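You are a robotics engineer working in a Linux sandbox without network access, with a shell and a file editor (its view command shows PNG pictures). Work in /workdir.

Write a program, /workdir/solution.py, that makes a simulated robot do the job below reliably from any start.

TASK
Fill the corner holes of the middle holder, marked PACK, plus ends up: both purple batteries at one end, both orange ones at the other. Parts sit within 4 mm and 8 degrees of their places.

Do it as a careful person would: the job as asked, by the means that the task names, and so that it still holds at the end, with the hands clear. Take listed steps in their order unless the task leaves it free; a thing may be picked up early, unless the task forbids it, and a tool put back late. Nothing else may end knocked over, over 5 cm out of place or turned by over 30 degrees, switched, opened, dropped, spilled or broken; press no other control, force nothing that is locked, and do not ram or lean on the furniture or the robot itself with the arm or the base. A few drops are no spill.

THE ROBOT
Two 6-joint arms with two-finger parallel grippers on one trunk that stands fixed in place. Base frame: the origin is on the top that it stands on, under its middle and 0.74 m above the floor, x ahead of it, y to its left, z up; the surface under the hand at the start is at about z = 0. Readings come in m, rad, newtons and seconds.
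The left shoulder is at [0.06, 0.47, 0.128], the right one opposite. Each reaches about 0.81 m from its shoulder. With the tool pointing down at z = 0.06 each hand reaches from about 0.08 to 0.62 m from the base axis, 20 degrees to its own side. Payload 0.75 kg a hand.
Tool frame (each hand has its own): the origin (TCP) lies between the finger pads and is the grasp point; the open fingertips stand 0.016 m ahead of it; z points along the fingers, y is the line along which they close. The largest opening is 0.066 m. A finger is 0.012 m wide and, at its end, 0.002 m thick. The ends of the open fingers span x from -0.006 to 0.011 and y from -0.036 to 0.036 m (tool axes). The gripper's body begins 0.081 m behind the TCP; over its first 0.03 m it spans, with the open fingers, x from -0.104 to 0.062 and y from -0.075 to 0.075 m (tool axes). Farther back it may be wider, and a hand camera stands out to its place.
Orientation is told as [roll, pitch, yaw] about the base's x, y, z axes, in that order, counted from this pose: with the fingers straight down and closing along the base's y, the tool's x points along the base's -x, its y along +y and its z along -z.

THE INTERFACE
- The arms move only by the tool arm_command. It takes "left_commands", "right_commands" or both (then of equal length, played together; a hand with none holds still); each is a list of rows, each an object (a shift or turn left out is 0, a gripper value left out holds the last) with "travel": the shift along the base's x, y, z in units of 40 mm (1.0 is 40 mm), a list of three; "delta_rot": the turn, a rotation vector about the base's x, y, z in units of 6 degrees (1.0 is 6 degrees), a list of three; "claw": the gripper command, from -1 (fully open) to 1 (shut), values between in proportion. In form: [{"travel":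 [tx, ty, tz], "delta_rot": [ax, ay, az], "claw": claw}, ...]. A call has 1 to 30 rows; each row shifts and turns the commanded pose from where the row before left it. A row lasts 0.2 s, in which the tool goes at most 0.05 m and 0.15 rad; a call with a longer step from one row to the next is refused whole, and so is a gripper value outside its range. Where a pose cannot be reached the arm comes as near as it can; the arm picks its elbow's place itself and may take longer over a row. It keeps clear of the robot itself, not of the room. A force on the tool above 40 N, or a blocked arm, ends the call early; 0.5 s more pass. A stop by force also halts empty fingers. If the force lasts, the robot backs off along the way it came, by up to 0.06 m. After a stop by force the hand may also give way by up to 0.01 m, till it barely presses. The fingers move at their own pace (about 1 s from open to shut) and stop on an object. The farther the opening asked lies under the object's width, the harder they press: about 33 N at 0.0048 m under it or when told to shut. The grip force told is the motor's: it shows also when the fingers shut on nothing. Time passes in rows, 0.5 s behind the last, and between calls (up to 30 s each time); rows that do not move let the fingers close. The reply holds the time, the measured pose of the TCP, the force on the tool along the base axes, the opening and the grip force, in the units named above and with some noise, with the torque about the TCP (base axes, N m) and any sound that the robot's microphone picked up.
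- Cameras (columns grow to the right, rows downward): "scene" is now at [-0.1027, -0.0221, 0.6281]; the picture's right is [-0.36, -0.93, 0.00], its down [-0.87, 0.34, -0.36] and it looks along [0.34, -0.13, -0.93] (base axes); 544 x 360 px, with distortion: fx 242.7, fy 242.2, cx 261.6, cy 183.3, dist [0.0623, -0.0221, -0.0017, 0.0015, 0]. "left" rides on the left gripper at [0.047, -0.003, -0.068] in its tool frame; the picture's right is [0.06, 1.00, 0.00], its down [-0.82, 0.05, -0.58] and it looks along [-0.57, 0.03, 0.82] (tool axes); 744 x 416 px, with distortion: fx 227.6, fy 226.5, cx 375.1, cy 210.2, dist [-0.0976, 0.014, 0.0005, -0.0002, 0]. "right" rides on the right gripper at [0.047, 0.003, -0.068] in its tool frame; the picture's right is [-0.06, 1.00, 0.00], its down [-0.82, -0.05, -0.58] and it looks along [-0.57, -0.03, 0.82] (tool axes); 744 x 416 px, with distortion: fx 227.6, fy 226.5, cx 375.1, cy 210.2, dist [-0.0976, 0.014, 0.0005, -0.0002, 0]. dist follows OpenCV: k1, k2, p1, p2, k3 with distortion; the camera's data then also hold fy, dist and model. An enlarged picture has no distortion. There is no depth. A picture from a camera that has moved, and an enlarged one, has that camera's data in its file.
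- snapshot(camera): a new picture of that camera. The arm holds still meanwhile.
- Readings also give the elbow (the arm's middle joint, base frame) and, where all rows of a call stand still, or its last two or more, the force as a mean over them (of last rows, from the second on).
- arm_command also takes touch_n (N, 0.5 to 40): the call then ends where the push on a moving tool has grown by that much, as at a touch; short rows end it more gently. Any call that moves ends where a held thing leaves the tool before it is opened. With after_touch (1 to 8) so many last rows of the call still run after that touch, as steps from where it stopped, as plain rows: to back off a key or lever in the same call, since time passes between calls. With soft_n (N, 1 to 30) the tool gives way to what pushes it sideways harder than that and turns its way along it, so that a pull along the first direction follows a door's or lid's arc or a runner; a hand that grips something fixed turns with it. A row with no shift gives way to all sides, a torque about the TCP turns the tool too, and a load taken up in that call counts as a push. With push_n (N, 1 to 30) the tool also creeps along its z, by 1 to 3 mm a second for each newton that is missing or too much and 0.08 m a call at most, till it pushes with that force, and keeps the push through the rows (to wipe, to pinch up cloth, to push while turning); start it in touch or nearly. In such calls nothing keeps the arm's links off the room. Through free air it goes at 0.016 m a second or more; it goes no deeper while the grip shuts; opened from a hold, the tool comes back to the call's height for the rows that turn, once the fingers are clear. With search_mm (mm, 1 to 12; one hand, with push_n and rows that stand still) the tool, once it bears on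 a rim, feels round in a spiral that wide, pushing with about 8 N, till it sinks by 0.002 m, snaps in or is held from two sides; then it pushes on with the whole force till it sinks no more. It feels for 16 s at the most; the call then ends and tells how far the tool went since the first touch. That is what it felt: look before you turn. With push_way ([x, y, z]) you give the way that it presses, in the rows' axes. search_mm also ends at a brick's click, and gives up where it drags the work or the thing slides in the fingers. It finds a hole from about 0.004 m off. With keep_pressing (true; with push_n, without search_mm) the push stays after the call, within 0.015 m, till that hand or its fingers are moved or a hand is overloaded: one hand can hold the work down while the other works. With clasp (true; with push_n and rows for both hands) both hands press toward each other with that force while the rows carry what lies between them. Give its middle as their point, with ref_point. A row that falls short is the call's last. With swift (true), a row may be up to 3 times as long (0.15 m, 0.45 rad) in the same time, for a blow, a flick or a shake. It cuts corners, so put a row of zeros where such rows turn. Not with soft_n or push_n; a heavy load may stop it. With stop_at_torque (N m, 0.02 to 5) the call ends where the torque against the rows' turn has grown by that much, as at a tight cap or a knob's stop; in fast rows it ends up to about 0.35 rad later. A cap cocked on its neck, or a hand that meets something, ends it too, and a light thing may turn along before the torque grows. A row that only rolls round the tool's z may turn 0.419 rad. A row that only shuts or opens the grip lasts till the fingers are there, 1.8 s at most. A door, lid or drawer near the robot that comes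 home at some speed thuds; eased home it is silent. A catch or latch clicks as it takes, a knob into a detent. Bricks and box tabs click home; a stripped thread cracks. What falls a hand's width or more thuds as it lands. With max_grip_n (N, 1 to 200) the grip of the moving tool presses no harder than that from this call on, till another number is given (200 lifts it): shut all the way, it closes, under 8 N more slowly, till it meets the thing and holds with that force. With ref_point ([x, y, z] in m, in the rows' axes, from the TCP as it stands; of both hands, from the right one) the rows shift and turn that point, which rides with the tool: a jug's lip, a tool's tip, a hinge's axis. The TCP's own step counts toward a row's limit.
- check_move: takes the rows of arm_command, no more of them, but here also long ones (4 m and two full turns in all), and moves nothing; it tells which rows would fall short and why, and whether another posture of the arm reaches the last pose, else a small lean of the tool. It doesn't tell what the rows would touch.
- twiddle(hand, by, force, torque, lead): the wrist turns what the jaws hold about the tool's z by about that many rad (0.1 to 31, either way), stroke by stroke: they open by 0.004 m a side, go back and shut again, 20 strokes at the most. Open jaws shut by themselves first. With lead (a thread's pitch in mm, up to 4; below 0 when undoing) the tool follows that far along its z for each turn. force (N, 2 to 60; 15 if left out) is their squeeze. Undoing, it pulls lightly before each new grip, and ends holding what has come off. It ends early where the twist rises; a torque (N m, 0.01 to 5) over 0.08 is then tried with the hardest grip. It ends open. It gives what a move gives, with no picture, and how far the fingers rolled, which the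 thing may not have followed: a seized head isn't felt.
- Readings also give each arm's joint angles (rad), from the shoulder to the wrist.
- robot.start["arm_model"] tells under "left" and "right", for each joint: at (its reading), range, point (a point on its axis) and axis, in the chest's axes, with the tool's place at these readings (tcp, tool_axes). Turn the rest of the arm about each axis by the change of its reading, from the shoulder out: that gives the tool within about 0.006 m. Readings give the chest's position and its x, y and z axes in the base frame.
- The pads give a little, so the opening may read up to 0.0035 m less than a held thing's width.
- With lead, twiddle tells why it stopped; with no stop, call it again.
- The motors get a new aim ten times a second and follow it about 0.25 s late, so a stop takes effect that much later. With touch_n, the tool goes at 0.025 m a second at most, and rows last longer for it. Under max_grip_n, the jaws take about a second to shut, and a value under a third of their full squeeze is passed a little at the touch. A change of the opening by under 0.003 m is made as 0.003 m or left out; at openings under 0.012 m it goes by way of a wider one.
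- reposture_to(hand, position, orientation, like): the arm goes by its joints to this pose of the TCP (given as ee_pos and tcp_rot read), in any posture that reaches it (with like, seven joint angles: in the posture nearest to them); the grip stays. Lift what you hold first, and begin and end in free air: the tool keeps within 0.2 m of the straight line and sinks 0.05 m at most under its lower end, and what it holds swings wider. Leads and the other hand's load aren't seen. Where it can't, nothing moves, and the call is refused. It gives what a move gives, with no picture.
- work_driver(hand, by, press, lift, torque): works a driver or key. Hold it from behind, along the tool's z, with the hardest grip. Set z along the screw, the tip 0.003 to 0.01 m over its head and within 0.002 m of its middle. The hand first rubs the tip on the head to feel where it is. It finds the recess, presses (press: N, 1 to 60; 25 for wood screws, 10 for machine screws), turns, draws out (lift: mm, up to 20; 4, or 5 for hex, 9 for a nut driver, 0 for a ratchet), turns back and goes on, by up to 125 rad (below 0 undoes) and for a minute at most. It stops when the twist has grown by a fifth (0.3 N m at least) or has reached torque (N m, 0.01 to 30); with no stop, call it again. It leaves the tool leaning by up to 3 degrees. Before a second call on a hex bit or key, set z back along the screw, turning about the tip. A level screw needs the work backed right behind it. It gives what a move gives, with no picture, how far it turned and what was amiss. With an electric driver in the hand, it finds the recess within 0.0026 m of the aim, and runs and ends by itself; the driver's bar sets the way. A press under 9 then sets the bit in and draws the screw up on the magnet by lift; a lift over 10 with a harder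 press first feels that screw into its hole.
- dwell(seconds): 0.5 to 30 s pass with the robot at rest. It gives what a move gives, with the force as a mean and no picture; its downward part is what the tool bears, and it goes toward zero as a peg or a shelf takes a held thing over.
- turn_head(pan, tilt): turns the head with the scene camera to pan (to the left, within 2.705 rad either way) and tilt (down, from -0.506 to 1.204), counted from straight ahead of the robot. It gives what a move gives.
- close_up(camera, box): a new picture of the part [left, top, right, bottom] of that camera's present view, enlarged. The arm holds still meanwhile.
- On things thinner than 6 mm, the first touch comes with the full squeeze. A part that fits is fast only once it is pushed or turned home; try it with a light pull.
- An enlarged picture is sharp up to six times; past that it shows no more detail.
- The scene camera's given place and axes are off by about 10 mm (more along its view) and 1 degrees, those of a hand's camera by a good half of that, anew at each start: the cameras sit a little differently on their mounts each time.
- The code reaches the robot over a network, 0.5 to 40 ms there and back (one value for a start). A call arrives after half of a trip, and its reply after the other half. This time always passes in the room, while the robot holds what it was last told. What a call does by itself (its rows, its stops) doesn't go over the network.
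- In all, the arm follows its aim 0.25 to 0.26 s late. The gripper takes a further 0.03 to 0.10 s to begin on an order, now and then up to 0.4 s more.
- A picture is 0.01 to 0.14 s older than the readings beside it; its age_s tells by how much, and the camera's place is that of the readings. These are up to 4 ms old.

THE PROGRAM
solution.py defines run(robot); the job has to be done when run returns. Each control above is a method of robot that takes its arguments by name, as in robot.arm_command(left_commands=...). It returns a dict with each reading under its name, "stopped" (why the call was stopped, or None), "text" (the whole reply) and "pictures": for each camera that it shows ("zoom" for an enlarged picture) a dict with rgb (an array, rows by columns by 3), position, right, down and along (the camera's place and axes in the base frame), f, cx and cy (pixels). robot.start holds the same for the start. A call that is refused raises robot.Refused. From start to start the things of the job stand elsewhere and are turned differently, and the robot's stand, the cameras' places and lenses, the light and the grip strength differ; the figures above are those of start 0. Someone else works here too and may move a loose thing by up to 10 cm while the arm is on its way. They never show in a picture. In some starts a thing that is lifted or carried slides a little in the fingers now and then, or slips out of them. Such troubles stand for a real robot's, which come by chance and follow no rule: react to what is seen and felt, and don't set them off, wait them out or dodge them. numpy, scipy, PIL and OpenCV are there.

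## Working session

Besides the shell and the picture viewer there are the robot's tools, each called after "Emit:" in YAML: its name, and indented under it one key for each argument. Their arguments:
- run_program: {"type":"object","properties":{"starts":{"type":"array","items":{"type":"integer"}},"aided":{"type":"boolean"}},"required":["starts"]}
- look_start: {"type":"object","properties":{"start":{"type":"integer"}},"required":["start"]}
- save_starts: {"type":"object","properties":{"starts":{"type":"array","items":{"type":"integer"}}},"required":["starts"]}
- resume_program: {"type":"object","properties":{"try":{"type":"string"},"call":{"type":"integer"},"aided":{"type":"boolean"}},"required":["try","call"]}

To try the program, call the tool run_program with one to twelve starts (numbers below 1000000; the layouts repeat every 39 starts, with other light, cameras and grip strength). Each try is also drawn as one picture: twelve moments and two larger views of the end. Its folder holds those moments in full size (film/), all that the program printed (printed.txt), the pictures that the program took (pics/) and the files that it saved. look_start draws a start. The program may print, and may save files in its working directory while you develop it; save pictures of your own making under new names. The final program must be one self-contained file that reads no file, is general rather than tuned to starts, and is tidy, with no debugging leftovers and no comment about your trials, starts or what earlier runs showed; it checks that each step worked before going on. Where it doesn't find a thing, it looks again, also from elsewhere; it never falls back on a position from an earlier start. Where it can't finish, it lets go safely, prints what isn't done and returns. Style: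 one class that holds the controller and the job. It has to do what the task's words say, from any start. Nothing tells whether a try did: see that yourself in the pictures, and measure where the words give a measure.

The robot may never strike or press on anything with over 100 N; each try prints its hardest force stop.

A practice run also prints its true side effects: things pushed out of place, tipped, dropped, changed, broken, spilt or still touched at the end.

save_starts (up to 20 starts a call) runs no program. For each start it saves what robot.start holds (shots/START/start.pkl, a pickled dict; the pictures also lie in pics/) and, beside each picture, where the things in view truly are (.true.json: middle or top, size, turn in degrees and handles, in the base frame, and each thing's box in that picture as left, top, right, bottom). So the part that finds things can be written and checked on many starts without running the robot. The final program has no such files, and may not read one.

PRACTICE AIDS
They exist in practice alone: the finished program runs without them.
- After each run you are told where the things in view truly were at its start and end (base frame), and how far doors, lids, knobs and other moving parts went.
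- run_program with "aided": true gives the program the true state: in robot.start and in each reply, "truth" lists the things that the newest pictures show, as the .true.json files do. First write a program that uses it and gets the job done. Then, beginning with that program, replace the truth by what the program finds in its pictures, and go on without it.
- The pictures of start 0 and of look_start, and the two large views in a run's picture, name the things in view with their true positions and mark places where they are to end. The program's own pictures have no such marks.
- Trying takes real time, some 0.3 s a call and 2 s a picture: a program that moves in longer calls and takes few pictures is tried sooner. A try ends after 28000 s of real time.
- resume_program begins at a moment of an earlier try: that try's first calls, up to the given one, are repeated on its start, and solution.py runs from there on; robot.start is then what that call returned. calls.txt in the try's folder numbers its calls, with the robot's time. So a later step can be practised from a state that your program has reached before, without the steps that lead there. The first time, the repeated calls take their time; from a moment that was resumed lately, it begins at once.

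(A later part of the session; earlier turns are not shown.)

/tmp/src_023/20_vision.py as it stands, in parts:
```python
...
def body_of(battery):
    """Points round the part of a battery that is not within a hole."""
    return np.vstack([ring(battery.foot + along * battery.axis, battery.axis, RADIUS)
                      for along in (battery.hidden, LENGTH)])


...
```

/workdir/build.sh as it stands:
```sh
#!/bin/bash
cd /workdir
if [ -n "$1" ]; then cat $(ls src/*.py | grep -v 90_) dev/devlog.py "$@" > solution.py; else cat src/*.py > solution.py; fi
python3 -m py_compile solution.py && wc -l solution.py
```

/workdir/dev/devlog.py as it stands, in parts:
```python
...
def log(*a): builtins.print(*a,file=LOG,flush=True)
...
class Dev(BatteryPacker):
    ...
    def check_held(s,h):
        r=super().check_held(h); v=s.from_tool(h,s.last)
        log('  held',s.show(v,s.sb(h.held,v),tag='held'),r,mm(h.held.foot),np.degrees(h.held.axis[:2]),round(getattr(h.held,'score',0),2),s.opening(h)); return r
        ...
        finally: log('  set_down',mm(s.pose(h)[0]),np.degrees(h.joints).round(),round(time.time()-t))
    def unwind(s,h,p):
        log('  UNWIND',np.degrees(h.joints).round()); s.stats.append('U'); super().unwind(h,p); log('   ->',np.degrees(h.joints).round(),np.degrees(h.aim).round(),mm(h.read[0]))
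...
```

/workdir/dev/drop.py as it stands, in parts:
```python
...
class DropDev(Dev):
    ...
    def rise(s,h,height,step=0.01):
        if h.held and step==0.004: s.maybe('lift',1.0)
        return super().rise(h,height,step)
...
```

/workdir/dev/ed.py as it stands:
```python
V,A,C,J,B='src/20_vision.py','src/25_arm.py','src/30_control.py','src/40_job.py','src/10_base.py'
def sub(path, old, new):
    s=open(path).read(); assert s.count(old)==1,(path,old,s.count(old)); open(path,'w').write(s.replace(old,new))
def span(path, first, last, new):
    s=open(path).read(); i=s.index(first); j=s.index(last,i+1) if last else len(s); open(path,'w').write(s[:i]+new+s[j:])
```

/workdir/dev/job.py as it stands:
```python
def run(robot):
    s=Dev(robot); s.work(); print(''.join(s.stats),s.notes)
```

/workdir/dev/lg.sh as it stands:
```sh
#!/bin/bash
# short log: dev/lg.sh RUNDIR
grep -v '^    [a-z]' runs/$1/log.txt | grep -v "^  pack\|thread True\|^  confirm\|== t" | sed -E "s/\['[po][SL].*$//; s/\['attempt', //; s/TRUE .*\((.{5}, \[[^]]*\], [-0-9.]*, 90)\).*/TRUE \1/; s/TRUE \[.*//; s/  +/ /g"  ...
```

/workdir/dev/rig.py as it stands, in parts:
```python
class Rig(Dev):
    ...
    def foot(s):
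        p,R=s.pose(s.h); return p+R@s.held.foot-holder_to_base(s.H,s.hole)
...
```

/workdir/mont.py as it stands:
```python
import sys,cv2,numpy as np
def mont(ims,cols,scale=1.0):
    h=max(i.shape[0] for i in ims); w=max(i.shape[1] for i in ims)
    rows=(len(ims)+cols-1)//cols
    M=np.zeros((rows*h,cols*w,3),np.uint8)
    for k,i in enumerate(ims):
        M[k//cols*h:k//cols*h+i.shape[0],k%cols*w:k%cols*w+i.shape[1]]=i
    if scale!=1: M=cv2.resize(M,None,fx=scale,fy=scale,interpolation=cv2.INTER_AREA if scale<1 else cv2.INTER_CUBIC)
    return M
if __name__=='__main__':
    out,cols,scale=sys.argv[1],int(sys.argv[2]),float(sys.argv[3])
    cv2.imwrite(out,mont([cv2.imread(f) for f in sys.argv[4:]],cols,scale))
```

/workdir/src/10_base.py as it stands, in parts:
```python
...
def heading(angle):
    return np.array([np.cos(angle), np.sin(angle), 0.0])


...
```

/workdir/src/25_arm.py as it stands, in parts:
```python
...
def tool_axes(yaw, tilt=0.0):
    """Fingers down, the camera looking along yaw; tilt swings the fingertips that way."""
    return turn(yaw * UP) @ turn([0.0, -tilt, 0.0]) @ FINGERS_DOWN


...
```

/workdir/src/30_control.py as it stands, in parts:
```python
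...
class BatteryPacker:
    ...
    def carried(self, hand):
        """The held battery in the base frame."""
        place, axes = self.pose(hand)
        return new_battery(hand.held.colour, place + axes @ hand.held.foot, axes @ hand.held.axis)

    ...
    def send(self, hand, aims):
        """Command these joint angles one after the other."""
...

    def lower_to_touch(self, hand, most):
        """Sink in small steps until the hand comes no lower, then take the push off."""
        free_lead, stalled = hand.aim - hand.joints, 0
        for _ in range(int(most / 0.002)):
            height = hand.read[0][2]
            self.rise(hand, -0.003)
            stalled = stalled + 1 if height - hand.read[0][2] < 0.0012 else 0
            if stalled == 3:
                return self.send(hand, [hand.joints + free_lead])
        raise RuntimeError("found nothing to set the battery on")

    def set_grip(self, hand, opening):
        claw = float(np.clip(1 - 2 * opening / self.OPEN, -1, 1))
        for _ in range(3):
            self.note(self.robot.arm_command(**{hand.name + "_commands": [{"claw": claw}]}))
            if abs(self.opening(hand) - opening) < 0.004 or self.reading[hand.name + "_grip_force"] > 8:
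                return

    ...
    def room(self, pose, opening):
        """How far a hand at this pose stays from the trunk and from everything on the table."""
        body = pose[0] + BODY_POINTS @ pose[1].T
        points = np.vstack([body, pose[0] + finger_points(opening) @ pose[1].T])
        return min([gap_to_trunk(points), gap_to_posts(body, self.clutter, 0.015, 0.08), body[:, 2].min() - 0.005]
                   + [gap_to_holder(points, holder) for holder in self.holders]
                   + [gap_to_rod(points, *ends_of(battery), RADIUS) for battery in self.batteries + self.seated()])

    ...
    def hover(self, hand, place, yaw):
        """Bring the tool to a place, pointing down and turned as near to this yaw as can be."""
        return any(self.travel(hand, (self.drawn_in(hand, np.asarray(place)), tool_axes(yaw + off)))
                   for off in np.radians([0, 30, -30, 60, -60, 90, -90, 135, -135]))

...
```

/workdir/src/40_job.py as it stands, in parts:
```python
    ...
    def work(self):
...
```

Emit:
run_program:
  starts: [33,1,3,6,10,13,19,25]
  aided: true

```text
start 33: the program ran to its end; ended at 411 s after 446 calls; force stops 0; side effects: none; picture: runs/025_start33/film.png
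truly, at the start (base frame, m): purple battery middle [0.111, 0.032, 0.056], turned -70.0 degrees; purple battery middle [0.04, -0.153, 0.025], turned -177.0 degrees; orange battery middle [0.242, 0.133, 0.025], turned 30.0 degrees; orange battery middle [0.173, 0.004, 0.025], turned -94.0 degrees; small stock bin middle [0.5, 0.33, 0.035], turned -93.0 degrees; lithium rack middle [0.11, 0.31, 0.015], turned -90.0 degrees; small stock bin middle [0.5, 0.47, 0.035], turned -88.0 degrees; alkaline rack middle [0.11, -0.21, 0.015], turned -90.0 degrees; pack holder middle [0.11, 0.05, 0.015], turned -90.0 degrees
truly, at the end (base frame, m): purple battery middle [0.119, 0.02, 0.028], turned -64.0 degrees; purple battery middle [0.089, 0.021, 0.028], turned 117.0 degrees; orange battery middle [0.12, 0.081, 0.028], turned 34.0 degrees; orange battery middle [0.089, 0.08, 0.028], turned -81.0 degrees; small stock bin middle [0.5, 0.47, 0.035], turned -88.0 degrees; small stock bin middle [0.5, 0.33, 0.035], turned -93.0 degrees; lithium rack middle [0.11, 0.31, 0.015], turned -90.0 degrees; alkaline rack middle [0.11, -0.21, 0.015], turned -90.0 degrees
{2: 'way', 1: 'lift'}
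Done: all four corner holes of PACK hold their batteries, plus ends up.
+[lift]D+!D+[way]!DD++ {'cannot make out the battery in the fingers': 1, 'the orange battery slipped out of the fingers': 1}

start 1: the program ran to its end; ended at 345 s after 378 calls; force stops 0; side effects: none; picture: runs/025_start1/film.png
truly, at the start (base frame, m): purple battery middle [0.111, 0.032, 0.056], turned -70.0 degrees; purple battery middle [0.167, -0.052, 0.025], turned 3.0 degrees; orange battery middle [-0.003, 0.125, 0.025], turned 59.0 degrees; orange battery middle [0.243, 0.128, 0.025], turned 77.0 degrees; pack holder middle [0.11, 0.05, 0.015], turned -90.0 degrees; lithium rack middle [0.11, 0.31, 0.015], turned -90.0 degrees; small stock bin middle [0.5, 0.33, 0.035], turned -93.0 degrees; alkaline rack middle [0.11, -0.21, 0.015], turned -90.0 degrees; small stock bin middle [0.5, 0.47, 0.035], turned -88.0 degrees
truly, at the end (base frame, m): purple battery middle [0.127, 0.024, 0.028], turned -67.0 degrees; purple battery middle [0.096, 0.024, 0.028], turned -1.0 degrees; orange battery middle [0.126, 0.084, 0.028], turned 79.0 degrees; orange battery middle [0.096, 0.084, 0.028], turned 9.0 degrees; small stock bin middle [0.5, 0.47, 0.035], turned -88.0 degrees; small stock bin middle [0.5, 0.33, 0.035], turned -93.0 degrees; lithium rack middle [0.11, 0.31, 0.015], turned -90.0 degrees; alkaline rack middle [0.11, -0.21, 0.015], turned -90.0 degrees
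{3: 'line', 2: 'over'}
Done: all four corner holes of PACK hold their batteries, plus ends up.
++[over]!+DD[line]!+ {'the orange battery slipped out of the fingers': 2}

start 3: the program ran to its end; ended at 294 s after 337 calls; force stops 0; side effects: none; picture: runs/025_start3/film.png
truly, at the start (base frame, m): purple battery middle [0.111, -0.068, 0.056], turned -70.0 degrees; purple battery middle [0.181, -0.036, 0.025], turned -151.0 degrees; orange battery middle [0.058, 0.13, 0.025], turned 99.0 degrees; orange battery middle [0.248, 0.055, 0.025], turned 149.0 degrees; pack holder middle [0.11, -0.05, 0.015], turned -90.0 degrees; small stock bin middle [0.5, 0.23, 0.035], turned -93.0 degrees; lithium rack middle [0.11, 0.21, 0.015], turned -90.0 degrees; alkaline rack middle [0.11, -0.31, 0.015], turned -90.0 degrees; small stock bin middle [0.5, 0.37, 0.035], turned -88.0 degrees
truly, at the end (base frame, m): purple battery middle [0.131, -0.083, 0.028], turned -74.0 degrees; purple battery middle [0.101, -0.082, 0.028], turned 51.0 degrees; orange battery middle [0.099, -0.022, 0.028], turned 99.0 degrees; orange battery middle [0.13, -0.023, 0.028], turned 154.0 degrees; small stock bin middle [0.5, 0.37, 0.035], turned -88.0 degrees; alkaline rack middle [0.11, -0.31, 0.015], turned -90.0 degrees; small stock bin middle [0.5, 0.23, 0.035], turned -93.0 degrees; lithium rack middle [0.11, 0.21, 0.015], turned -90.0 degrees
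{2: 'line', 1: 'line'}
Done: all four corner holes of PACK hold their batteries, plus ends up.
+[line]!+[line]!+D+ {'the purple battery slipped out of the fingers': 1, 'the orange battery slipped out of the fingers': 1}

start 6: the program ran to its end; ended at 427 s after 466 calls; force stops 0; side effects: none; picture: runs/025_start6/film.png
truly, at the start (base frame, m): purple battery middle [0.111, -0.068, 0.056], turned -70.0 degrees; purple battery middle [0.006, -0.145, 0.025], turned 55.0 degrees; orange battery middle [0.031, 0.158, 0.025], turned -132.0 degrees; orange battery middle [0.025, -0.083, 0.025], turned 13.0 degrees; small stock bin middle [0.5, 0.37, 0.035], turned -88.0 degrees; alkaline rack middle [0.11, -0.31, 0.015], turned -90.0 degrees; small stock bin middle [0.5, 0.23, 0.035], turned -93.0 degrees
truly, at the end (base frame, m): purple battery middle [0.097, -0.083, 0.028], turned 130.0 degrees; purple battery middle [0.128, -0.082, 0.028], turned 55.0 degrees; orange battery middle [0.125, -0.022, 0.028], turned -95.0 degrees; orange battery middle [0.095, -0.023, 0.028], turned 60.0 degrees; small stock bin middle [0.5, 0.37, 0.035], turned -88.0 degrees; alkaline rack middle [0.11, -0.31, 0.015], turned -90.0 degrees; small stock bin middle [0.5, 0.23, 0.035], turned -93.0 degrees; lithium rack middle [0.11, 0.21, 0.015], turned -90.0 degrees
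{0: 'line', 1: 'lift'}
Done: all four corner holes of PACK hold their batteries, plus ends up.
[line]!+[lift]D!D+D+D+ {'the purple battery slipped out of the fingers': 1, 'lost sight of the orange battery': 1}

start 10: the program ran to its end; ended at 232 s after 257 calls; force stops 0; side effects: none; picture: runs/025_start10/film.png
truly, at the start (base frame, m): purple battery middle [0.111, -0.068, 0.056], turned -70.0 degrees; purple battery middle [0.248, -0.064, 0.025], turned 3.0 degrees; orange battery middle [0.167, 0.128, 0.025], turned -79.0 degrees; orange battery middle [0.159, 0.09, 0.025], turned 176.0 degrees; small stock bin middle [0.5, 0.23, 0.035], turned -93.0 degrees; pack holder middle [0.11, -0.05, 0.015], turned -90.0 degrees; lithium rack middle [0.11, 0.21, 0.015], turned -90.0 degrees; alkaline rack middle [0.11, -0.31, 0.015], turned -90.0 degrees; small stock bin middle [0.5, 0.37, 0.035], turned -88.0 degrees
truly, at the end (base frame, m): purple battery middle [0.121, -0.08, 0.028], turned -53.0 degrees; purple battery middle [0.091, -0.08, 0.028], turned -34.0 degrees; orange battery middle [0.12, -0.02, 0.028], turned -135.0 degrees; orange battery middle [0.089, -0.02, 0.028], turned 179.0 degrees; small stock bin middle [0.5, 0.37, 0.035], turned -88.0 degrees; alkaline rack middle [0.11, -0.31, 0.015], turned -90.0 degrees; small stock bin middle [0.5, 0.23, 0.035], turned -93.0 degrees; lithium rack middle [0.11, 0.21, 0.015], turned -90.0 degrees
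{1: 'over', 0: 'line'}
Done: all four corner holes of PACK hold their batteries, plus ends up.
[line]![over]!+++ {'the purple battery slipped out of the fingers': 2}

start 13: the program ran to its end; ended at 446 s after 479 calls; force stops 2, the hardest at 50 N; side effects: none; picture: runs/025_start13/film.png
truly, at the start (base frame, m): purple battery middle [0.111, -0.068, 0.056], turned -70.0 degrees; purple battery middle [0.048, -0.22, 0.025], turned -98.0 degrees; orange battery middle [0.3, 0.162, 0.025], turned -43.0 degrees; orange battery middle [0.039, -0.085, 0.025], turned -63.0 degrees; small stock bin middle [0.5, 0.37, 0.035], turned -88.0 degrees; small stock bin middle [0.5, 0.23, 0.035], turned -93.0 degrees; alkaline rack middle [0.11, -0.31, 0.015], turned -90.0 degrees
truly, at the end (base frame, m): purple battery middle [0.126, -0.082, 0.028], turned -67.0 degrees; purple battery middle [0.097, -0.081, 0.028], turned 25.0 degrees; orange battery middle [0.097, -0.021, 0.028], turned 173.0 degrees; orange battery middle [0.127, -0.021, 0.028], turned -19.0 degrees; small stock bin middle [0.5, 0.37, 0.035], turned -88.0 degrees; alkaline rack middle [0.11, -0.31, 0.015], turned -90.0 degrees; small stock bin middle [0.5, 0.23, 0.035], turned -93.0 degrees; lithium rack middle [0.11, 0.21, 0.015], turned -90.0 degrees
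{2: 'line', 1: 'line'}
Done: all four corner holes of PACK hold their batteries, plus ends up.
+[line]!+DD[line]!D!D!DD++ {'the purple battery slipped out of the fingers': 1, 'the orange battery slipped out of the fingers': 1, 'the right arm was stopped: stopped in row 1 (right hand): the force on': 2}

start 19: the program ran to its end; ended at 483 s after 512 calls; force stops 0; side effects: none; picture: runs/025_start19/film.png
truly, at the start (base frame, m): purple battery middle [0.111, -0.068, 0.056], turned -70.0 degrees; purple battery middle [0.219, -0.028, 0.025], turned -171.0 degrees; orange battery middle [0.027, 0.277, 0.025], turned -33.0 degrees; orange battery middle [0.066, 0.342, 0.025], turned 23.0 degrees; small stock bin middle [0.5, 0.37, 0.035], turned -88.0 degrees; lithium rack middle [0.11, 0.21, 0.015], turned -90.0 degrees; alkaline rack middle [0.11, -0.31, 0.015], turned -90.0 degrees; small stock bin middle [0.5, 0.23, 0.035], turned -93.0 degrees
truly, at the end (base frame, m): purple battery middle [0.087, -0.077, 0.028], turned -41.0 degrees; purple battery middle [0.117, -0.077, 0.028], turned -168.0 degrees; orange battery middle [0.086, -0.017, 0.028], turned 59.0 degrees; orange battery middle [0.117, -0.017, 0.028], turned 146.0 degrees; small stock bin middle [0.5, 0.37, 0.035], turned -88.0 degrees; alkaline rack middle [0.11, -0.31, 0.015], turned -90.0 degrees; small stock bin middle [0.5, 0.23, 0.035], turned -93.0 degrees; lithium rack middle [0.11, 0.21, 0.015], turned -90.0 degrees
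{1: 'over', 0: 'line'}
Done: all four corner holes of PACK hold their batteries, plus ends up.
[line]!D+D[over]!D+DD++ {'the purple battery slipped out of the fingers': 1, 'the orange battery slipped out of the fingers': 1}

start 25: the program ran to its end; ended at 422 s after 475 calls; force stops 3, the hardest at 47 N; side effects: none; picture: runs/025_start25/film.png
truly, at the start (base frame, m): purple battery middle [0.111, 0.032, 0.056], turned -70.0 degrees; purple battery middle [0.031, -0.103, 0.025], turned -167.0 degrees; orange battery middle [0.312, 0.342, 0.025], turned 101.0 degrees; orange battery middle [0.034, 0.228, 0.028], turned 112.0 degrees; small stock bin middle [0.5, 0.47, 0.035], turned -88.0 degrees; small stock bin middle [0.5, 0.33, 0.035], turned -93.0 degrees; alkaline rack middle [0.11, -0.21, 0.015], turned -90.0 degrees
truly, at the end (base frame, m): purple battery middle [0.094, 0.022, 0.028], turned 120.0 degrees; purple battery middle [0.124, 0.022, 0.028], turned -149.0 degrees; orange battery middle [0.123, 0.082, 0.028], turned 151.0 degrees; orange battery middle [0.093, 0.082, 0.028], turned 132.0 degrees; small stock bin middle [0.5, 0.47, 0.035], turned -88.0 degrees; small stock bin middle [0.5, 0.33, 0.035], turned -93.0 degrees; alkaline rack middle [0.11, -0.21, 0.015], turned -90.0 degrees; lithium rack middle [0.007, 0.269, 0.015], turned -103.0 degrees
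{1: 'lift', 0: 'line'}
Done: all four corner holes of PACK hold their batteries, plus ends up.
[line]!D+[lift]D!D!D!D++D+ {'the purple battery slipped out of the fingers': 1, 'the left arm was stopped: stopped in row 1 (left hand): the force on t': 3}
```

```bash
cd /workdir && dev/lg.sh 025_start13 | sed -n 1,200p | grep -n -B14 -A6 "stopped" | cut -c1-220 | head -90; grep SETBACK runs/025_start13/log.txt
```

```text
54-DROP line
55-SETBACK the orange battery slipped out of the fingers #58 'one_round', 'bring', 'insert', 'thread', 'thread', 'line_up', 'line_up', 'steer', 'move', 'follow', 'send']
56- TRUE 'ora', [94.0, -42.0, 37.0], -10.0, 90
57-inspect right oL [ 93.3 -48.4 37.1] 0.83
58- found #60 oL [ 96.1 -45.4 37.1] 0.69 lean [-0.3 -2.5 0. ] dz -8.2 
59- grip None
60- grip None
61- grip (180, 0, 0.0, 0.025, 2)
62- sight #61 oL [ 93.9 -45.1 37.1] 0.72 in tool [-0. 3.2 59.2] lean [-1.9 -2.2 0. ] dz -6.3
63- sight #62 oL [ 94.2 -45.5 37.1] 0.78 in tool [-2.2 0.1 42.1] lean [-3.6 -1.9 0.1] dz -3.5
64- sight #63 oL [ 94.9 -44.8 37.1] 0.77 in tool [-1.3 -0.6 35.6] lean [-4.6 -1.8 0.1] dz -4.5
65- sight #64 oL [ 95. -43.1 37.1] 0.76 in tool [-1.8 -0.1 14.4] lean [-4.5 -1.8 0.1] dz -2.9
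66- sight #65 oL [ 95.1 -41.5 37.1] 0.71 in tool [-2.1 -0.2 10.5] lean [-4.2 -1.8 0.1] dz -3.6
67- set_down [ 334.4 -345.4 13.4] [ 22. 4. 130. 5. 45. 85.] 17
68:SETBACK the right arm was stopped: stopped in row 1 (right hand): the force on the tool passed its limit at 45 N (the readings are from after the stop); the commanded pos
69- set_down [ 332.6 -346.6 13.3] [ 22. 4. 130. 6. 46. 84.] 12
70:SETBACK the right arm was stopped: stopped in row 1 (right hand): the force on the tool passed its limit at 50 N (the readings are from after the stop); the commanded pos
71- set_down [ 329.9 -348.1 51.7] [ 22. -2. 127. 4. 54. 85.] 16
72- TRUE 'ora', [329.0, -344.0, 7.0], -155.0, 90
73-inspect right oL [ 334.3 -348.7 7.1] 0.86
74- found #69 oL [ 331.8 -337.2 7.1] 0.79 lean [ 0.5 -2.2 -0. ] dz -5.1 
75- grip (0, 45, 0.003, 0.032, 23)
76- sight #70 oL [ 327.2 -350.6 7.1] 0.95 in tool [ 28.1 -13.3 60.7] lean [-0.2 -2.5 -0. ] dz 1.1
SETBACK the purple battery slipped out of the fingers #23 ['attempt', 'one_round', 'bring', 'insert', 'thread', 'thread', 'line_up', 'line_up', 'steer', 'move', 'follow', 'send']
SETBACK the orange battery slipped out of the fingers #58 ['attempt', 'one_round', 'bring', 'insert', 'thread', 'thread', 'line_up', 'line_up', 'steer', 'move', 'follow', 'send']
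SETBACK the right arm was stopped: stopped in row 1 (right hand): the force on the tool passed its limit at 45 N (the readings are from after the stop); the commanded pose is now the measured one #66 ['attempt', 'one_round', 'bring', 'stand_up', 'set_down', 'set_down', 'lower_to_touch', 'rise', 'rise', 'move', 'follow', 'send']
SETBACK the right arm was stopped: stopped in row 1 (right hand): the force on the tool passed its limit at 50 N (the readings are from after the stop); the commanded pose is now the measured one #67 ['attempt', 'one_round', 'set_down', 'set_down', 'lower_to_touch', 'rise', 'rise', 'move', 'follow', 'send']
```

```bash
cd /workdir && dev/lg.sh 025_start25 | cut -c1-200 | head -90; grep SETBACK runs/025_start25/log.txt; grep "== t" runs/025_start25/log.txt | cut -c1-130
```

```text
PLAN {1: 'lift', 0: 'line'}
inspect left pS [121.2 37. 55.3] 0.72
 found #1 pS [118. 36. 55.3] 0.99 lean [-0.1 -1.3 0. ] dz 1.5 
 grip (0, 0, 0.0, 0.032, 32)
 sight #2 pS [116.4 35.9 55.3] 0.99 in tool [ 2.9 3.6 67.1] lean [-0.2 -1. 0. ] dz -0.8
 sight #3 pS [116.5 36.2 55.3] 0.95 in tool [ 1.3 1.5 50.2] lean [-0.4 -0.9 0. ] dz -0.6
 sight #4 pS [116.7 36.4 55.3] 0.82 in tool [-0.1 -1. 22. ] lean [-0.2 -0.9 0. ] dz -0.7
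 held #5 True [-0.1 0. 46.8] [-0.2 0.4] 0.81 0.0129
DROP line
SETBACK the purple battery slipped out of the fingers #7 'one_round', 'bring', 'insert', 'thread', 'thread', 'line_up', 'line_up', 'steer', 'move', 'follow', 'send']
 TRUE 'pur', [117.0, 44.0, 38.0], 56.0, 90
inspect left pL [125.6 50.8 37.1] 0.92
 found #9 pL [124.3 47.2 37.1] 0.94 lean [-0.6 -2.1 0. ] dz 0.0 
 grip None
 grip (0, 45, 0.003, 0.032, 2)
 sight #10 pL [119.5 49.9 37.1] 0.86 in tool [20.1 1.4 52.8] lean [-1.3 -3.3 0. ] dz -1.8
 grip (0, 0, 0.0, 0.025, 2)
 sight #11 pL [123.4 46.8 37.1] 0.88 in tool [-6. -1.1 58.6] lean [-1.1 -3. 0. ] dz -0.7
 sight #12 pL [123. 46.1 37.1] 0.83 in tool [-0.8 0.6 40.8] lean [-1. -2.8 0. ] dz 0.1
 sight #13 pL [122.8 46. 37.1] 0.72 in tool [ 2.3 0.9 12.7] lean [-1.1 -3. 0. ] dz 0.7
 set_down [307.3 122.7 53.6] [ 53. 21. 95. 4. 65. -93.] 20
 TRUE 'pur', [310.0, 119.0, 7.0], -58.0, 90
inspect right pS [ 40.1 -97.7 25.2] 1.00
 found #15 pS [ 36.9 -108.5 25.2] 0.88 lean [ 1.2 -1.6 0. ] dz 0.4 
 grip (345, 0, 0.0, 0.032, 26)
 sight #16 pS [ 36. -109.2 25.2] 0.99 in tool [ 0.2 -0. 67.7] lean [ 1. -1.5 0. ] dz -0.5
 sight #17 pS [ 36.3 -109. 25.2] 1.00 in tool [ 0.4 -1.3 50.5] lean [ 1. -1.4 0. ] dz -0.6
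 sight #18 pS [ 36.5 -109. 25.2] 0.90 in tool [ 1. -0.3 22.7] lean [ 1. -1.4 0. ] dz -0.9
 held #19 True [ 0.9 -0.5 47.3] [0.1 0.9] 0.9 0.0129
 TRUE 'pur', [310.0, 119.0, 7.0], -58.0, 90
inspect left oS [324.6 349.2 25.2] 0.95
 found #29 oS [315.9 342.7 25.2] 0.90 lean [ 0.8 -1.6 -0. ] dz 0.7 
 grip (0, 0, 0.0, 0.032, 51)
 sight #30 oS [315.5 343.3 25.2] 0.89 in tool [ 2.2 -1.1 66.6] lean [ 0.9 -1.5 -0. ] dz -0.6
 sight #31 oS [315.5 343.6 25.2] 0.86 in tool [ 0.8 -0.1 51.1] lean [ 0.8 -1.4 -0. ] dz -0.9
 sight #32 oS [315.5 343.4 25.2] 0.84 in tool [ 0.1 -0.1 22.6] lean [ 0.8 -1.5 -0. ] dz -0.5
DROP lift
 held #33 True [-0.1 0.2 59.3] [-0.1 -0. ] 0.81 0.0129
 held #34 True [-0.2 0.2 59.6] [-0.2 0. ] 0.86 0.0129
 set_down [285.9 272.4 15.8] [ 40. 4. 130. 2. 46. 87.] 26
SETBACK the left arm was stopped: stopped in row 1 (left hand): the force on the tool passed its limit at 47 N (the readings are from after the stop); the commanded pose 
 held #36 False [-0.2 0.2 59.6] [-0.2 0. ] 0.86 0.0129
 set_down [281.2 274.5 15.8] [ 40. 4. 130. 2. 46. 88.] 25
SETBACK the left arm was stopped: stopped in row 1 (left hand): the force on the tool passed its limit at 43 N (the readings are from after the stop); the commanded pose 
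 held #38 False [-0.2 0.2 59.6] [-0.2 0. ] 0.86 0.0129
 set_down [282.4 274. 15.7] [ 40. 4. 130. 2. 46. 88.] 24
SETBACK the left arm was stopped: stopped in row 1 (left hand): the force on the tool passed its limit at 44 N (the readings are from after the stop); the commanded pose 
 held #40 False [-0.2 0.2 59.6] [-0.2 0. ] 0.86 0.0129
 set_down [281.3 275.7 52.8] [ 41. -1. 127. 1. 55. 89.] 29
 TRUE 'pur', [310.0, 119.0, 7.0], -58.0, 90
inspect left oS [291.3 274.1 25.2] 0.96
 found #42 oS [283.4 269.8 25.3] 0.96 lean [ 0.6 -1.6 -0. ] dz -0.2 
 grip (0, 0, 0.0, 0.032, 68)
 sight #43 oS [282.8 270.5 25.3] 0.92 in tool [ 1. 2.7 68.2] lean [ 0.5 -1.6 -0. ] dz -0.4
 sight #44 oS [282.7 270.5 25.3] 0.92 in tool [ 0.9 -0.6 51.2] lean [ 0.5 -1.4 -0. ] dz -1.0
 sight #45 oS [283.1 270.8 25.3] 0.91 in tool [-0.3 -0.1 22.5] lean [ 0.5 -1.5 -0. ] dz -0.7
 held #46 True [-0.9 0.3 46.8] [ 0. -0.1] 0.82 0.0129
 TRUE 'pur', [310.0, 119.0, 7.0], -58.0, 90
inspect left oS [ 46.1 235.7 25.2] 0.78
 found #56 oS [ 31.1 233. 25.2] 0.84 lean [ 0.8 4.8 -0. ] dz -1.0 
 grip (345, 0, 0.0, 0.032, 6)
 sight #57 oS [ 39.3 231.4 25.2] 0.68 in tool [-2.3 2.6 70.4] lean [-0.6 1.2 -0. ] dz -1.3
 sight #58 oS [ 40. 231. 25.2] 0.69 in tool [ 0. -0.1 49.8] lean [-0.8 0.4 -0. ] dz -2.3
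 sight #59 oS [ 40.5 231. 25.2] 0.62 in tool [-1.2 -0.6 22.1] lean [-1. -0.2 -0.1] dz -2.8
 held #60 True [-0.3 -0.1 45.6] [-1.3 0.6] 0.73 0.0129
 TRUE 'pur', [310.0, 119.0, 7.0], -58.0, 90
inspect left pL [320.2 123.5 7.1] 1.00
 found #70 pL [311.4 119.9 7.1] 0.91 lean [-0.5 -0.5 -0.1] dz -3.7 []
 grip (0, 45, 0.003, 0.032, 23)
 sight #71 pL [310.9 121.2 7.1] 0.99 in tool [22.4 0.6 49.6] lean [-0.1 -1. -0.1] dz -4.3
 sight #72 pL [311.4 120.9 7.1] 0.91 in tool [15.7 -0.6 37. ] lean [-0.1 -1. -0.1] dz -4.8
 sight #73 pL [312.3 119.6 7.1] 0.64 in tool [-3.1 2.5 18.4] lean [-0. -1.1 -0.1] dz -4.5
 sight #74 pL [312.3 119.7 7.1] 0.62 in tool [-4.2 1.9 16.9] lean [-0. -1.2 -0.1] dz -4.9
 held #75 True [-21.9 0.1 34.2] [40.2 0.2] 0.95 0.0129
 set_down [314. 127.7 77.1] [35. 27. 92. 43. 82. 58.] 22
inspect left pS [314.7 126.6 25.2] 0.96
 found #77 pS [308.9 124.2 25.2] 1.00 lean [ 0.3 -1.6 -0.1] dz 1.8 []
 grip (0, 0, 0.0, 0.032, 106)
 sight #78 pS [308.2 124.3 25.2] 0.99 in tool [ 2.1 1.4 68.2] lean [ 0.3 -1.5 -0.1] dz -0.8
 sight #79 pS [308. 124.5 25.2] 0.99 in tool [ 2. -0.3 50.5] lean [ 0.2 -1.3 -0.1] dz -1.1
 sight #80 pS [308.1 124.6 25.2] 0.97 in tool [-0.8 0.3 23.3] lean [ 0.2 -1.3 -0.1] dz -0.9
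 held #81 True [-1.4 -0. 46.7] [0.5 0.3] 0.81 0.0129
SETBACK the purple battery slipped out of the fingers #7 ['attempt', 'one_round', 'bring', 'insert', 'thread', 'thread', 'line_up', 'line_up', 'steer', 'move', 'follow', 'send']
SETBACK the left arm was stopped: stopped in row 1 (left hand): the force on the tool passed its limit at 47 N (the readings are from after the stop); the commanded pose is now the measured one #35 ['attempt', 'one_round', 'bring', 'set_down', 'set_down', 'lower_to_touch', 'rise', 'rise', 'move', 'follow', 'send']
SETBACK the left arm was stopped: stopped in row 1 (left hand): the force on the tool passed its limit at 43 N (the readings are from after the stop); the commanded pose is now the measured one #37 ['attempt', 'one_round', 'set_down', 'set_down', 'lower_to_touch', 'rise', 'rise', 'move', 'follow', 'send']
SETBACK the left arm was stopped: stopped in row 1 (left hand): the force on the tool passed its limit at 44 N (the readings are from after the stop); the commanded pose is now the measured one #39 ['attempt', 'one_round', 'set_down', 'set_down', 'lower_to_touch', 'rise', 'rise', 'move', 'follow', 'send']
== t 20 survey #0 [([119.0, -204.0], 90), ([18.5, 276.0], 78), ([120.5, 55.5], 90)] ['pS [121.2  37.   55.3] 0.72', 'pS [ 40.  -97
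== t 44 survey #8 [([120.5, 55.5], 90), ([119.0, -204.0], 90), ([18.5, 274.5], 78)] ['pL [125.6  50.8  37.1] 0.92', 'pS [ 41.  -97
== t 97 survey #14 [([120.5, 55.5], 90), ([119.0, -204.0], 90), ([18.5, 274.5], 78)] ['pL [320.2 123.4   7.1] 1.00', 'pS [ 40.1 -9
== t 138 survey #28 [([120.5, 54.0], 90), ([119.0, -204.0], 90), ([18.5, 274.5], 78)] ['pL [320.3 123.5   7.1] 1.00', 'oS [324.6 3
== t 251 survey #41 [([120.5, 54.0], 90), ([119.0, -204.0], 90), ([18.5, 274.5], 78)] ['pL [320.3 123.6   7.1] 0.99', 'oS [291.3 2
== t 288 survey #55 [([119.0, 55.5], 90), ([119.0, -204.0], 90), ([18.5, 274.5], 78)] ['pL [320.4 123.6   7.1] 0.99', 'oS [ 46.1 2
== t 327 survey #69 [([117.5, 57.0], 90), ([119.0, -204.0], 90), ([18.5, 274.5], 78)] ['pL [320.2 123.5   7.1] 1.00'] 119 {0, 4, 5
== t 372 survey #76 [([117.5, 57.0], 90), ([119.0, -204.0], 90), ([18.5, 274.5], 78)] ['pS [314.7 126.6  25.2] 0.96'] 120 {0, 4, 5
== t 412 survey #90 [([117.5, 57.0], 90), ([119.0, -204.0], 90), ([18.5, 274.5], 78)] [] 120 {0, 1, 4, 5}
```

```bash
cd /workdir && ls runs/025_start25 | grep -v dbg_ ; sed -n 165,215p runs/025_start25/calls.txt | cut -c1-220; python3 mont.py /tmp/m.png 3 0.6 runs/025_start25/dbg_03[3-6].jpg runs/025_start13/dbg_06[56].jpg
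```

```text
calls.txt
film
film.png
log.txt
pics
printed.txt
sight_010.pkl
sight_011.pkl
sight_012.pkl
sight_013.pkl
sight_057.pkl
sight_058.pkl
sight_059.pkl
sight_071.pkl
sight_072.pkl
sight_073.pkl
sight_074.pkl
solution.py
165 156.4 s close_up
166 157.2 s arm_command
167 157.9 s arm_command
168 158.6 s arm_command
169 159.3 s arm_command
170 160.0 s arm_command
171 160.8 s arm_command
172 161.5 s arm_command
173 162.2 s arm_command
174 162.9 s arm_command
175 163.6 s arm_command
176 164.3 s arm_command
177 165.0 s arm_command
178 165.8 s arm_command
179 166.5 s arm_command
180 167.2 s arm_command
181 167.9 s arm_command
182 168.6 s arm_command
183 169.3 s arm_command
184 170.0 s arm_command
185 170.7 s arm_command
186 171.4 s arm_command
187 172.2 s arm_command
188 172.9 s arm_command
189 173.6 s arm_command
190 174.3 s arm_command
191 175.2 s arm_command
192 177.5 s arm_command
193 177.8 s check_move
194 179.7 s arm_command
195 179.7 s close_up
196 181.4 s arm_command
197 182.2 s arm_command
198 182.9 s arm_command
199 183.6 s arm_command
200 184.3 s arm_command
201 185.0 s arm_command
202 185.7 s arm_command
203 186.4 s arm_command
204 187.1 s arm_command
205 187.8 s arm_command
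206 188.6 s arm_command
207 189.3 s arm_command
208 190.0 s arm_command
209 190.7 s arm_command
210 191.4 s arm_command
211 192.1 s arm_command
212 192.8 s arm_command
213 193.5 s arm_command
214 194.2 s arm_command
215 194.9 s arm_command
```

View /tmp/m.png

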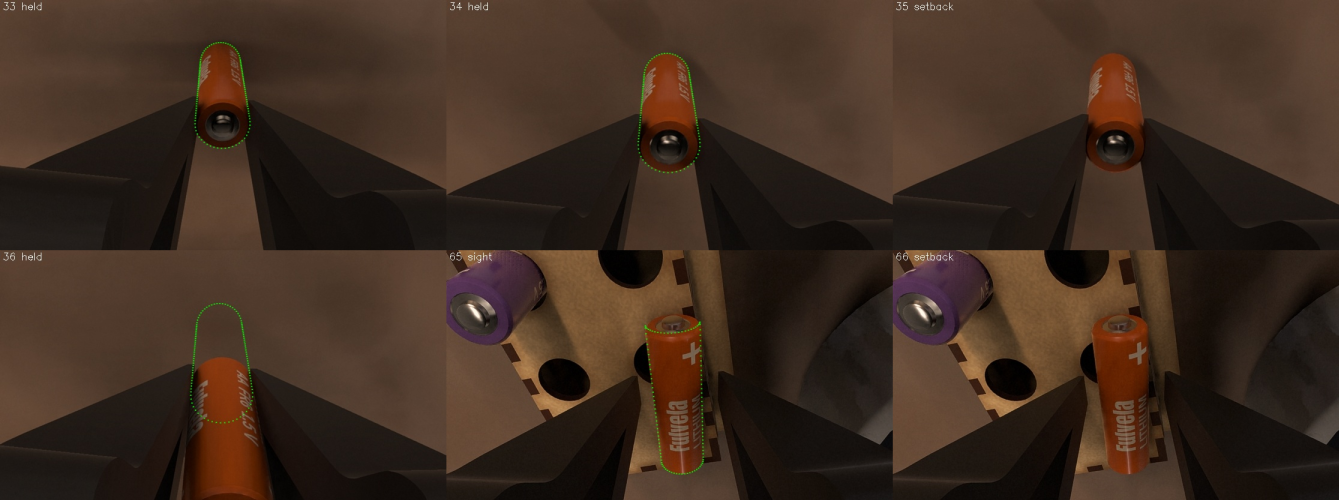

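```bash
cd /workdir && cat > dev/x_touch.py <<'EOF'
# dev harness: height and force while a held battery is lowered onto the table
class G(Dev):
    def insert(s,h):
        for r,ang in ((0.28,35),(0.33,10),(0.40,30),(0.47,50),(0.54,55),(0.28,10),(0.40,45)):
            spot=h.shoulder+r*heading(-h.side*np.radians(ang))[:2]
            if s.room((np.r_[spot,0.03],tool_axes(0.0)),0.03)<0.01: log('skip',r); continue
            s.check_held(h)
            s.hover(h,np.r_[spot,h.held.foot[2]+0.018],0.0)
            out=[]; f0=s.reading[h.name+'_ft_force'][2]; free=h.aim-h.joints
            out.append((round(s.carried(h).foot[2]*1e3,1),f0))
            stalled=0
            for k in range(16):
                z=h.read[0][2]; s.rise(h,-0.003)
                out.append((round(s.carried(h).foot[2]*1e3,1),s.reading[h.name+'_ft_force'][2]))
                stalled=stalled+1 if z-h.read[0][2]<0.0012 else 0
                if stalled==3 or s.carried(h).foot[2]<-0.005 or abs(out[-1][1])>30: break
            s.send(h,[h.joints+free]); s.rise(h,0.03,0.005)
            builtins.print(h.name,r,round(s.reading[h.name+'_grip_force']),' '.join(f'{a}:{b}' for a,b in out))
            s.check_held(h)
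            if h.held.foot[2]<0.03: break
        s.done=True
def run(robot):
    s=G(robot); s.work(); print(''.join(s.stats),s.notes)
EOF
./build.sh dev/x_touch.py
```

```text
1688 solution.py
```

Emit:
run_program:
  starts: [25,13,2,4]
  aided: true

```text
start 25: the program ran to its end; ended at 118 s after 142 calls; force stops 0; side effects: pack cell1 is still touched; picture: runs/026_start25/film.png
truly, at the start (base frame, m): purple battery middle [0.111, 0.032, 0.056], turned -70.0 degrees; purple battery middle [0.031, -0.103, 0.025], turned -167.0 degrees; orange battery middle [0.312, 0.342, 0.025], turned 101.0 degrees; orange battery middle [0.034, 0.228, 0.028], turned 112.0 degrees; small stock bin middle [0.5, 0.47, 0.035], turned -88.0 degrees; small stock bin middle [0.5, 0.33, 0.035], turned -93.0 degrees; alkaline rack middle [0.11, -0.21, 0.015], turned -90.0 degrees
truly, at the end (base frame, m): purple battery middle [0.338, 0.423, 0.055], turned -66.0 degrees; purple battery middle [0.031, -0.103, 0.025], turned -167.0 degrees; orange battery middle [0.312, 0.342, 0.025], turned 101.0 degrees; orange battery middle [0.034, 0.228, 0.028], turned 112.0 degrees; small stock bin middle [0.5, 0.47, 0.035], turned -88.0 degrees; small stock bin middle [0.5, 0.33, 0.035], turned -93.0 degrees; lithium rack middle [0.007, 0.269, 0.015], turned -103.0 degrees; alkaline rack middle [0.11, -0.21, 0.015], turned -90.0 degrees; pack holder middle [0.11, 0.05, 0.015], turned -90.0 degrees
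left 0.28 22 23.3:2.0 20.3:2.3 18.1:2.6 14.4:2.2 11.3:3.2 7.9:2.6 5.1:2.7 2.1:2.6 0.3:8.4 -0.2:14.8 -1.0:19.0 -2.9:18.9 -5.8:18.6
left 0.33 22 16.1:2.6 12.8:2.0 10.0:2.9 7.6:2.5 4.2:3.5 1.1:2.4 1.1:7.5 0.7:15.7 -0.7:17.5 -2.4:18.5 -4.4:18.5 -8.9:17.5
left 0.4 22 17.9:1.8 15.0:2.5 12.5:3.0 9.4:3.0 6.7:2.4 3.4:2.7 0.5:2.0 -1.0:6.5 -1.3:12.4 -1.6:16.8 -2.5:18.5
left 0.47 22 19.2:2.7 15.8:3.0 12.8:1.5 9.9:3.0 7.0:1.9 3.9:3.0 0.9:1.9 -1.4:5.9 -1.4:9.6 -1.8:14.3 -2.3:16.5
left 0.54 22 20.8:1.6 18.6:2.2 14.4:1.9 12.1:1.1 9.7:1.6 7.3:3.0 2.4:0.6 0.6:2.6 -1.3:4.1 -1.7:9.0 -1.9:13.5 -1.8:14.6
left 0.28 22 28.2:2.3 25.1:2.9 22.0:2.6 18.0:2.8 15.1:2.3 12.3:3.1 9.7:1.3 7.1:2.5 4.7:2.6 1.9:2.6 -0.9:5.8 -1.0:14.1 -2.3:19.0 -4.8:17.9 -7.8:18.2
Done: all four corner holes of PACK hold their batteries, plus ends up.
 {}

start 13: the program ran to its end; ended at 128 s after 149 calls; force stops 0; side effects: pack cell1 is still touched; picture: runs/026_start13/film.png
truly, at the start (base frame, m): purple battery middle [0.111, -0.068, 0.056], turned -70.0 degrees; purple battery middle [0.048, -0.22, 0.025], turned -98.0 degrees; orange battery middle [0.3, 0.162, 0.025], turned -43.0 degrees; orange battery middle [0.039, -0.085, 0.025], turned -63.0 degrees; small stock bin middle [0.5, 0.37, 0.035], turned -88.0 degrees; small stock bin middle [0.5, 0.23, 0.035], turned -93.0 degrees; alkaline rack middle [0.11, -0.31, 0.015], turned -90.0 degrees
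truly, at the end (base frame, m): purple battery middle [0.334, -0.186, 0.044], turned -78.0 degrees; purple battery middle [0.048, -0.22, 0.025], turned -98.0 degrees; orange battery middle [0.3, 0.162, 0.025], turned -43.0 degrees; orange battery middle [0.039, -0.085, 0.025], turned -63.0 degrees; alkaline rack middle [0.11, -0.31, 0.015], turned -90.0 degrees; small stock bin middle [0.5, 0.37, 0.035], turned -88.0 degrees; pack holder middle [0.11, -0.05, 0.015], turned -90.0 degrees; small stock bin middle [0.5, 0.23, 0.035], turned -93.0 degrees; lithium rack middle [0.11, 0.21, 0.015], turned -90.0 degrees
right 0.28 22 22.0:2.0 18.8:2.5 15.7:2.2 13.0:2.9 10.3:2.1 7.3:2.5 3.8:2.5 0.9:2.0 -2.5:2.6 -2.8:12.9 -3.3:18.3 -3.8:21.0
right 0.33 22 17.2:1.2 13.9:2.3 11.0:2.5 7.8:2.5 4.9:2.9 1.6:3.4 -1.5:3.2 -1.9:11.8 -1.9:16.0 -2.6:19.0
right 0.4 22 17.1:2.8 13.5:3.0 10.5:1.4 7.5:2.2 5.4:3.2 2.1:2.2 -0.5:4.5 -0.8:10.6 -0.8:13.8 -1.2:16.3
right 0.47 22 19.8:1.8 16.7:2.6 13.9:2.9 10.4:2.8 7.5:1.9 4.4:1.8 0.9:3.6 0.7:9.0 0.7:11.8 0.1:14.9
right 0.54 22 23.5:2.7 19.9:1.8 16.7:3.2 13.6:3.0 9.8:2.2 6.6:2.6 4.1:1.7 1.5:5.7 1.2:9.6 1.0:11.6 0.2:14.6
right 0.28 22 27.0:1.5 23.6:3.4 20.3:2.8 17.9:2.4 14.4:1.6 11.5:2.8 8.8:3.0 5.3:1.5 3.0:2.4 0.9:8.2 -0.1:14.7 -1.4:15.0 -2.7:17.2
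right 0.4 22 13.5:1.5 11.3:3.1 8.3:2.7 5.6:2.8 3.6:5.6 2.6:9.8 1.6:11.2 -0.2:11.8 -3.3:11.5 -9.0:8.2
Done: all four corner holes of PACK hold their batteries, plus ends up.
 {}

start 2: the program ran to its end; ended at 126 s after 145 calls; force stops 0; side effects: pack cell1 is still touched; picture: runs/026_start2/film.png
truly, at the start (base frame, m): purple battery middle [0.111, -0.068, 0.056], turned -70.0 degrees; purple battery middle [0.211, -0.139, 0.025], turned -169.0 degrees; orange battery middle [0.219, -0.086, 0.025], turned -1.0 degrees; orange battery middle [0.205, 0.045, 0.025], turned 176.0 degrees; small stock bin middle [0.5, 0.23, 0.035], turned -93.0 degrees; pack holder middle [0.11, -0.05, 0.015], turned -90.0 degrees; lithium rack middle [0.11, 0.21, 0.015], turned -90.0 degrees; alkaline rack middle [0.11, -0.31, 0.015], turned -90.0 degrees; small stock bin middle [0.5, 0.37, 0.035], turned -88.0 degrees
truly, at the end (base frame, m): purple battery middle [0.336, -0.177, 0.052], turned -67.0 degrees; purple battery middle [0.211, -0.139, 0.025], turned -169.0 degrees; orange battery middle [0.219, -0.086, 0.025], turned -1.0 degrees; orange battery middle [0.205, 0.045, 0.025], turned 176.0 degrees; pack holder middle [0.11, -0.05, 0.015], turned -90.0 degrees; alkaline rack middle [0.11, -0.31, 0.015], turned -90.0 degrees; small stock bin middle [0.5, 0.37, 0.035], turned -88.0 degrees; small stock bin middle [0.5, 0.23, 0.035], turned -93.0 degrees; lithium rack middle [0.11, 0.21, 0.015], turned -90.0 degrees
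right 0.28 30 22.7:3.3 19.3:3.3 16.3:2.2 13.6:3.3 11.1:3.2 8.2:1.9 5.3:2.8 1.7:3.2 -0.9:4.2 -1.2:14.1 -1.3:20.3 -2.0:23.8
right 0.33 30 16.8:2.8 13.7:2.6 11.6:2.8 8.6:3.3 5.4:2.9 2.3:3.5 0.3:6.4 0.0:12.1 -0.3:19.1 -0.2:21.5
right 0.4 30 16.8:2.4 13.4:2.5 11.5:2.2 7.7:1.8 4.9:2.0 1.9:2.5 0.7:8.3 0.4:15.5 0.4:16.8
right 0.47 30 20.2:2.2 17.1:2.4 14.0:2.0 11.9:2.6 8.3:1.6 6.0:2.4 3.2:2.1 1.7:8.8 1.5:13.0 1.3:16.6 1.0:19.3
right 0.54 30 19.8:1.5 17.0:2.1 13.5:2.9 11.6:1.3 9.0:1.9 4.5:2.5 2.8:2.4 1.9:7.9 1.8:12.3 1.7:14.0
right 0.28 30 27.5:2.0 23.9:2.3 20.9:3.1 17.9:2.4 14.4:3.2 11.8:2.5 9.1:2.6 5.2:2.8 2.1:2.7 1.0:8.7 0.5:16.3 -0.1:20.2
right 0.4 30 15.9:1.6 12.9:2.1 9.5:2.0 6.3:2.0 2.9:2.7 1.9:7.9 1.7:13.7 1.3:17.7
Done: all four corner holes of PACK hold their batteries, plus ends up.
 {}

start 4: the program ran to its end; ended at 128 s after 149 calls; force stops 0; side effects: pack cell1 is still touched; picture: runs/026_start4/film.png
truly, at the start (base frame, m): purple battery middle [0.111, -0.068, 0.056], turned -70.0 degrees; purple battery middle [0.01, -0.19, 0.025], turned 35.0 degrees; orange battery middle [0.089, 0.112, 0.025], turned -171.0 degrees; orange battery middle [0.091, 0.3, 0.025], turned 8.0 degrees; small stock bin middle [0.5, 0.23, 0.035], turned -93.0 degrees; small stock bin middle [0.5, 0.37, 0.035], turned -88.0 degrees; pack holder middle [0.11, -0.05, 0.015], turned -90.0 degrees; lithium rack middle [0.11, 0.21, 0.015], turned -90.0 degrees; alkaline rack middle [0.11, -0.31, 0.015], turned -90.0 degrees
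truly, at the end (base frame, m): purple battery middle [0.341, -0.187, 0.048], turned -80.0 degrees; purple battery middle [0.01, -0.19, 0.025], turned 35.0 degrees; orange battery middle [0.089, 0.112, 0.025], turned -171.0 degrees; orange battery middle [0.091, 0.3, 0.025], turned 8.0 degrees; small stock bin middle [0.5, 0.37, 0.035], turned -88.0 degrees; alkaline rack middle [0.11, -0.31, 0.015], turned -90.0 degrees; pack holder middle [0.11, -0.05, 0.015], turned -90.0 degrees; small stock bin middle [0.5, 0.23, 0.035], turned -93.0 degrees; lithium rack middle [0.11, 0.21, 0.015], turned -90.0 degrees
right 0.28 21 24.9:2.7 21.2:2.2 18.6:2.0 15.4:2.4 12.9:2.3 9.7:2.9 6.4:3.7 3.7:2.4 0.2:2.9 -0.7:12.3 -1.1:17.2 -1.9:20.9
right 0.33 21 17.2:2.2 14.1:3.0 11.0:2.3 8.5:3.0 5.0:2.3 2.9:3.3 -0.3:2.5 -0.7:9.3 -1.1:15.8 -1.2:17.7
right 0.4 20 14.8:2.0 12.4:2.5 9.5:3.0 6.1:2.6 3.6:1.9 0.7:2.2 -0.1:7.4 -0.1:12.4 -0.4:16.3
right 0.47 21 18.6:2.2 15.3:2.9 13.8:2.0 10.7:1.4 8.1:3.1 4.9:3.2 1.9:2.4 0.5:7.0 0.5:10.8 0.2:13.9 -0.8:16.6
right 0.54 21 19.9:2.2 16.9:0.9 14.1:2.0 12.3:2.2 9.2:2.4 5.1:2.7 3.7:5.4 3.5:10.1 3.2:12.0 2.9:15.8
right 0.28 21 29.8:1.9 26.4:3.3 23.6:2.8 20.7:2.9 17.4:2.3 14.8:3.0 11.6:3.3 8.6:3.0 6.1:3.2 2.9:3.0 0.4:6.3 -0.3:12.5 -1.5:15.5 -2.7:16.6
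right 0.4 21 14.4:3.2 11.7:2.8 8.5:2.5 6.0:3.1 3.4:5.4 3.2:10.4 2.3:12.5 0.7:13.3 -0.5:15.0 -5.3:12.5
Done: all four corner holes of PACK hold their batteries, plus ends up.
 {}
```

```bash
cd /workdir && cat > /tmp/e4.py <<'EOF'
exec(open('dev/ed.py').read())
span(C,"    def lower_to_touch","    def set_grip",'''    def lower_to_touch(self, hand, most):
        """Sink in small steps until the hand feels the table or comes no lower, then take the push off."""
        free_lead, stalled, pushes = hand.aim - hand.joints, 0, []
        for _ in range(int(most / 0.002)):
            height = hand.read[0][2]
            self.rise(hand, -0.003)
            push = self.reading[hand.name + "_ft_force"][2]
            stalled = stalled + 1 if height - hand.read[0][2] < 0.0012 else 0
            if stalled == 3 or (len(pushes) > 1 and push > np.median(pushes) + 4.5):
                return self.send(hand, [hand.joints + free_lead])
            pushes.append(push)
        raise RuntimeError("found nothing to set the battery on")

''')
sub('dev/devlog.py',"    def unwind(s,h,p):",'''    def lower_to_touch(s,h,most):
        s.tr=[]
        try: return super().lower_to_touch(h,most)
        finally: log('  touch',' '.join(s.tr)); s.tr=None
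    def send(s,h,aims):
        try: return super().send(h,aims)
        finally:
            f=s.reading[h.name+'_ft_force']; s.fmax=max(getattr(s,'fmax',0),round(float(np.linalg.norm(f))))
            if np.linalg.norm(f)>20: log('  FORCE',f,[q.name for q in traceback.extract_stack()][-7:-1])
            if getattr(s,'tr',None) is not None and h.held: b=s.carried(h); s.tr.append(f"{(body_of(b)[:,2].min())*1e3:.0f}:{f[2]}")
    def unwind(s,h,p):''')
sub('dev/drop.py',"SEED=1;","SEED=2;")
sub('dev/drop.py',"print(''.join(s.stats),s.notes)","print(''.join(s.stats),s.notes,'Fmax',s.fmax)")
sub('dev/job.py',"print(''.join(s.stats),s.notes)","print(''.join(s.stats),s.notes,'Fmax',s.fmax)")
EOF
python3 /tmp/e4.py && ./build.sh dev/drop.py
```

```text
1715 solution.py
```

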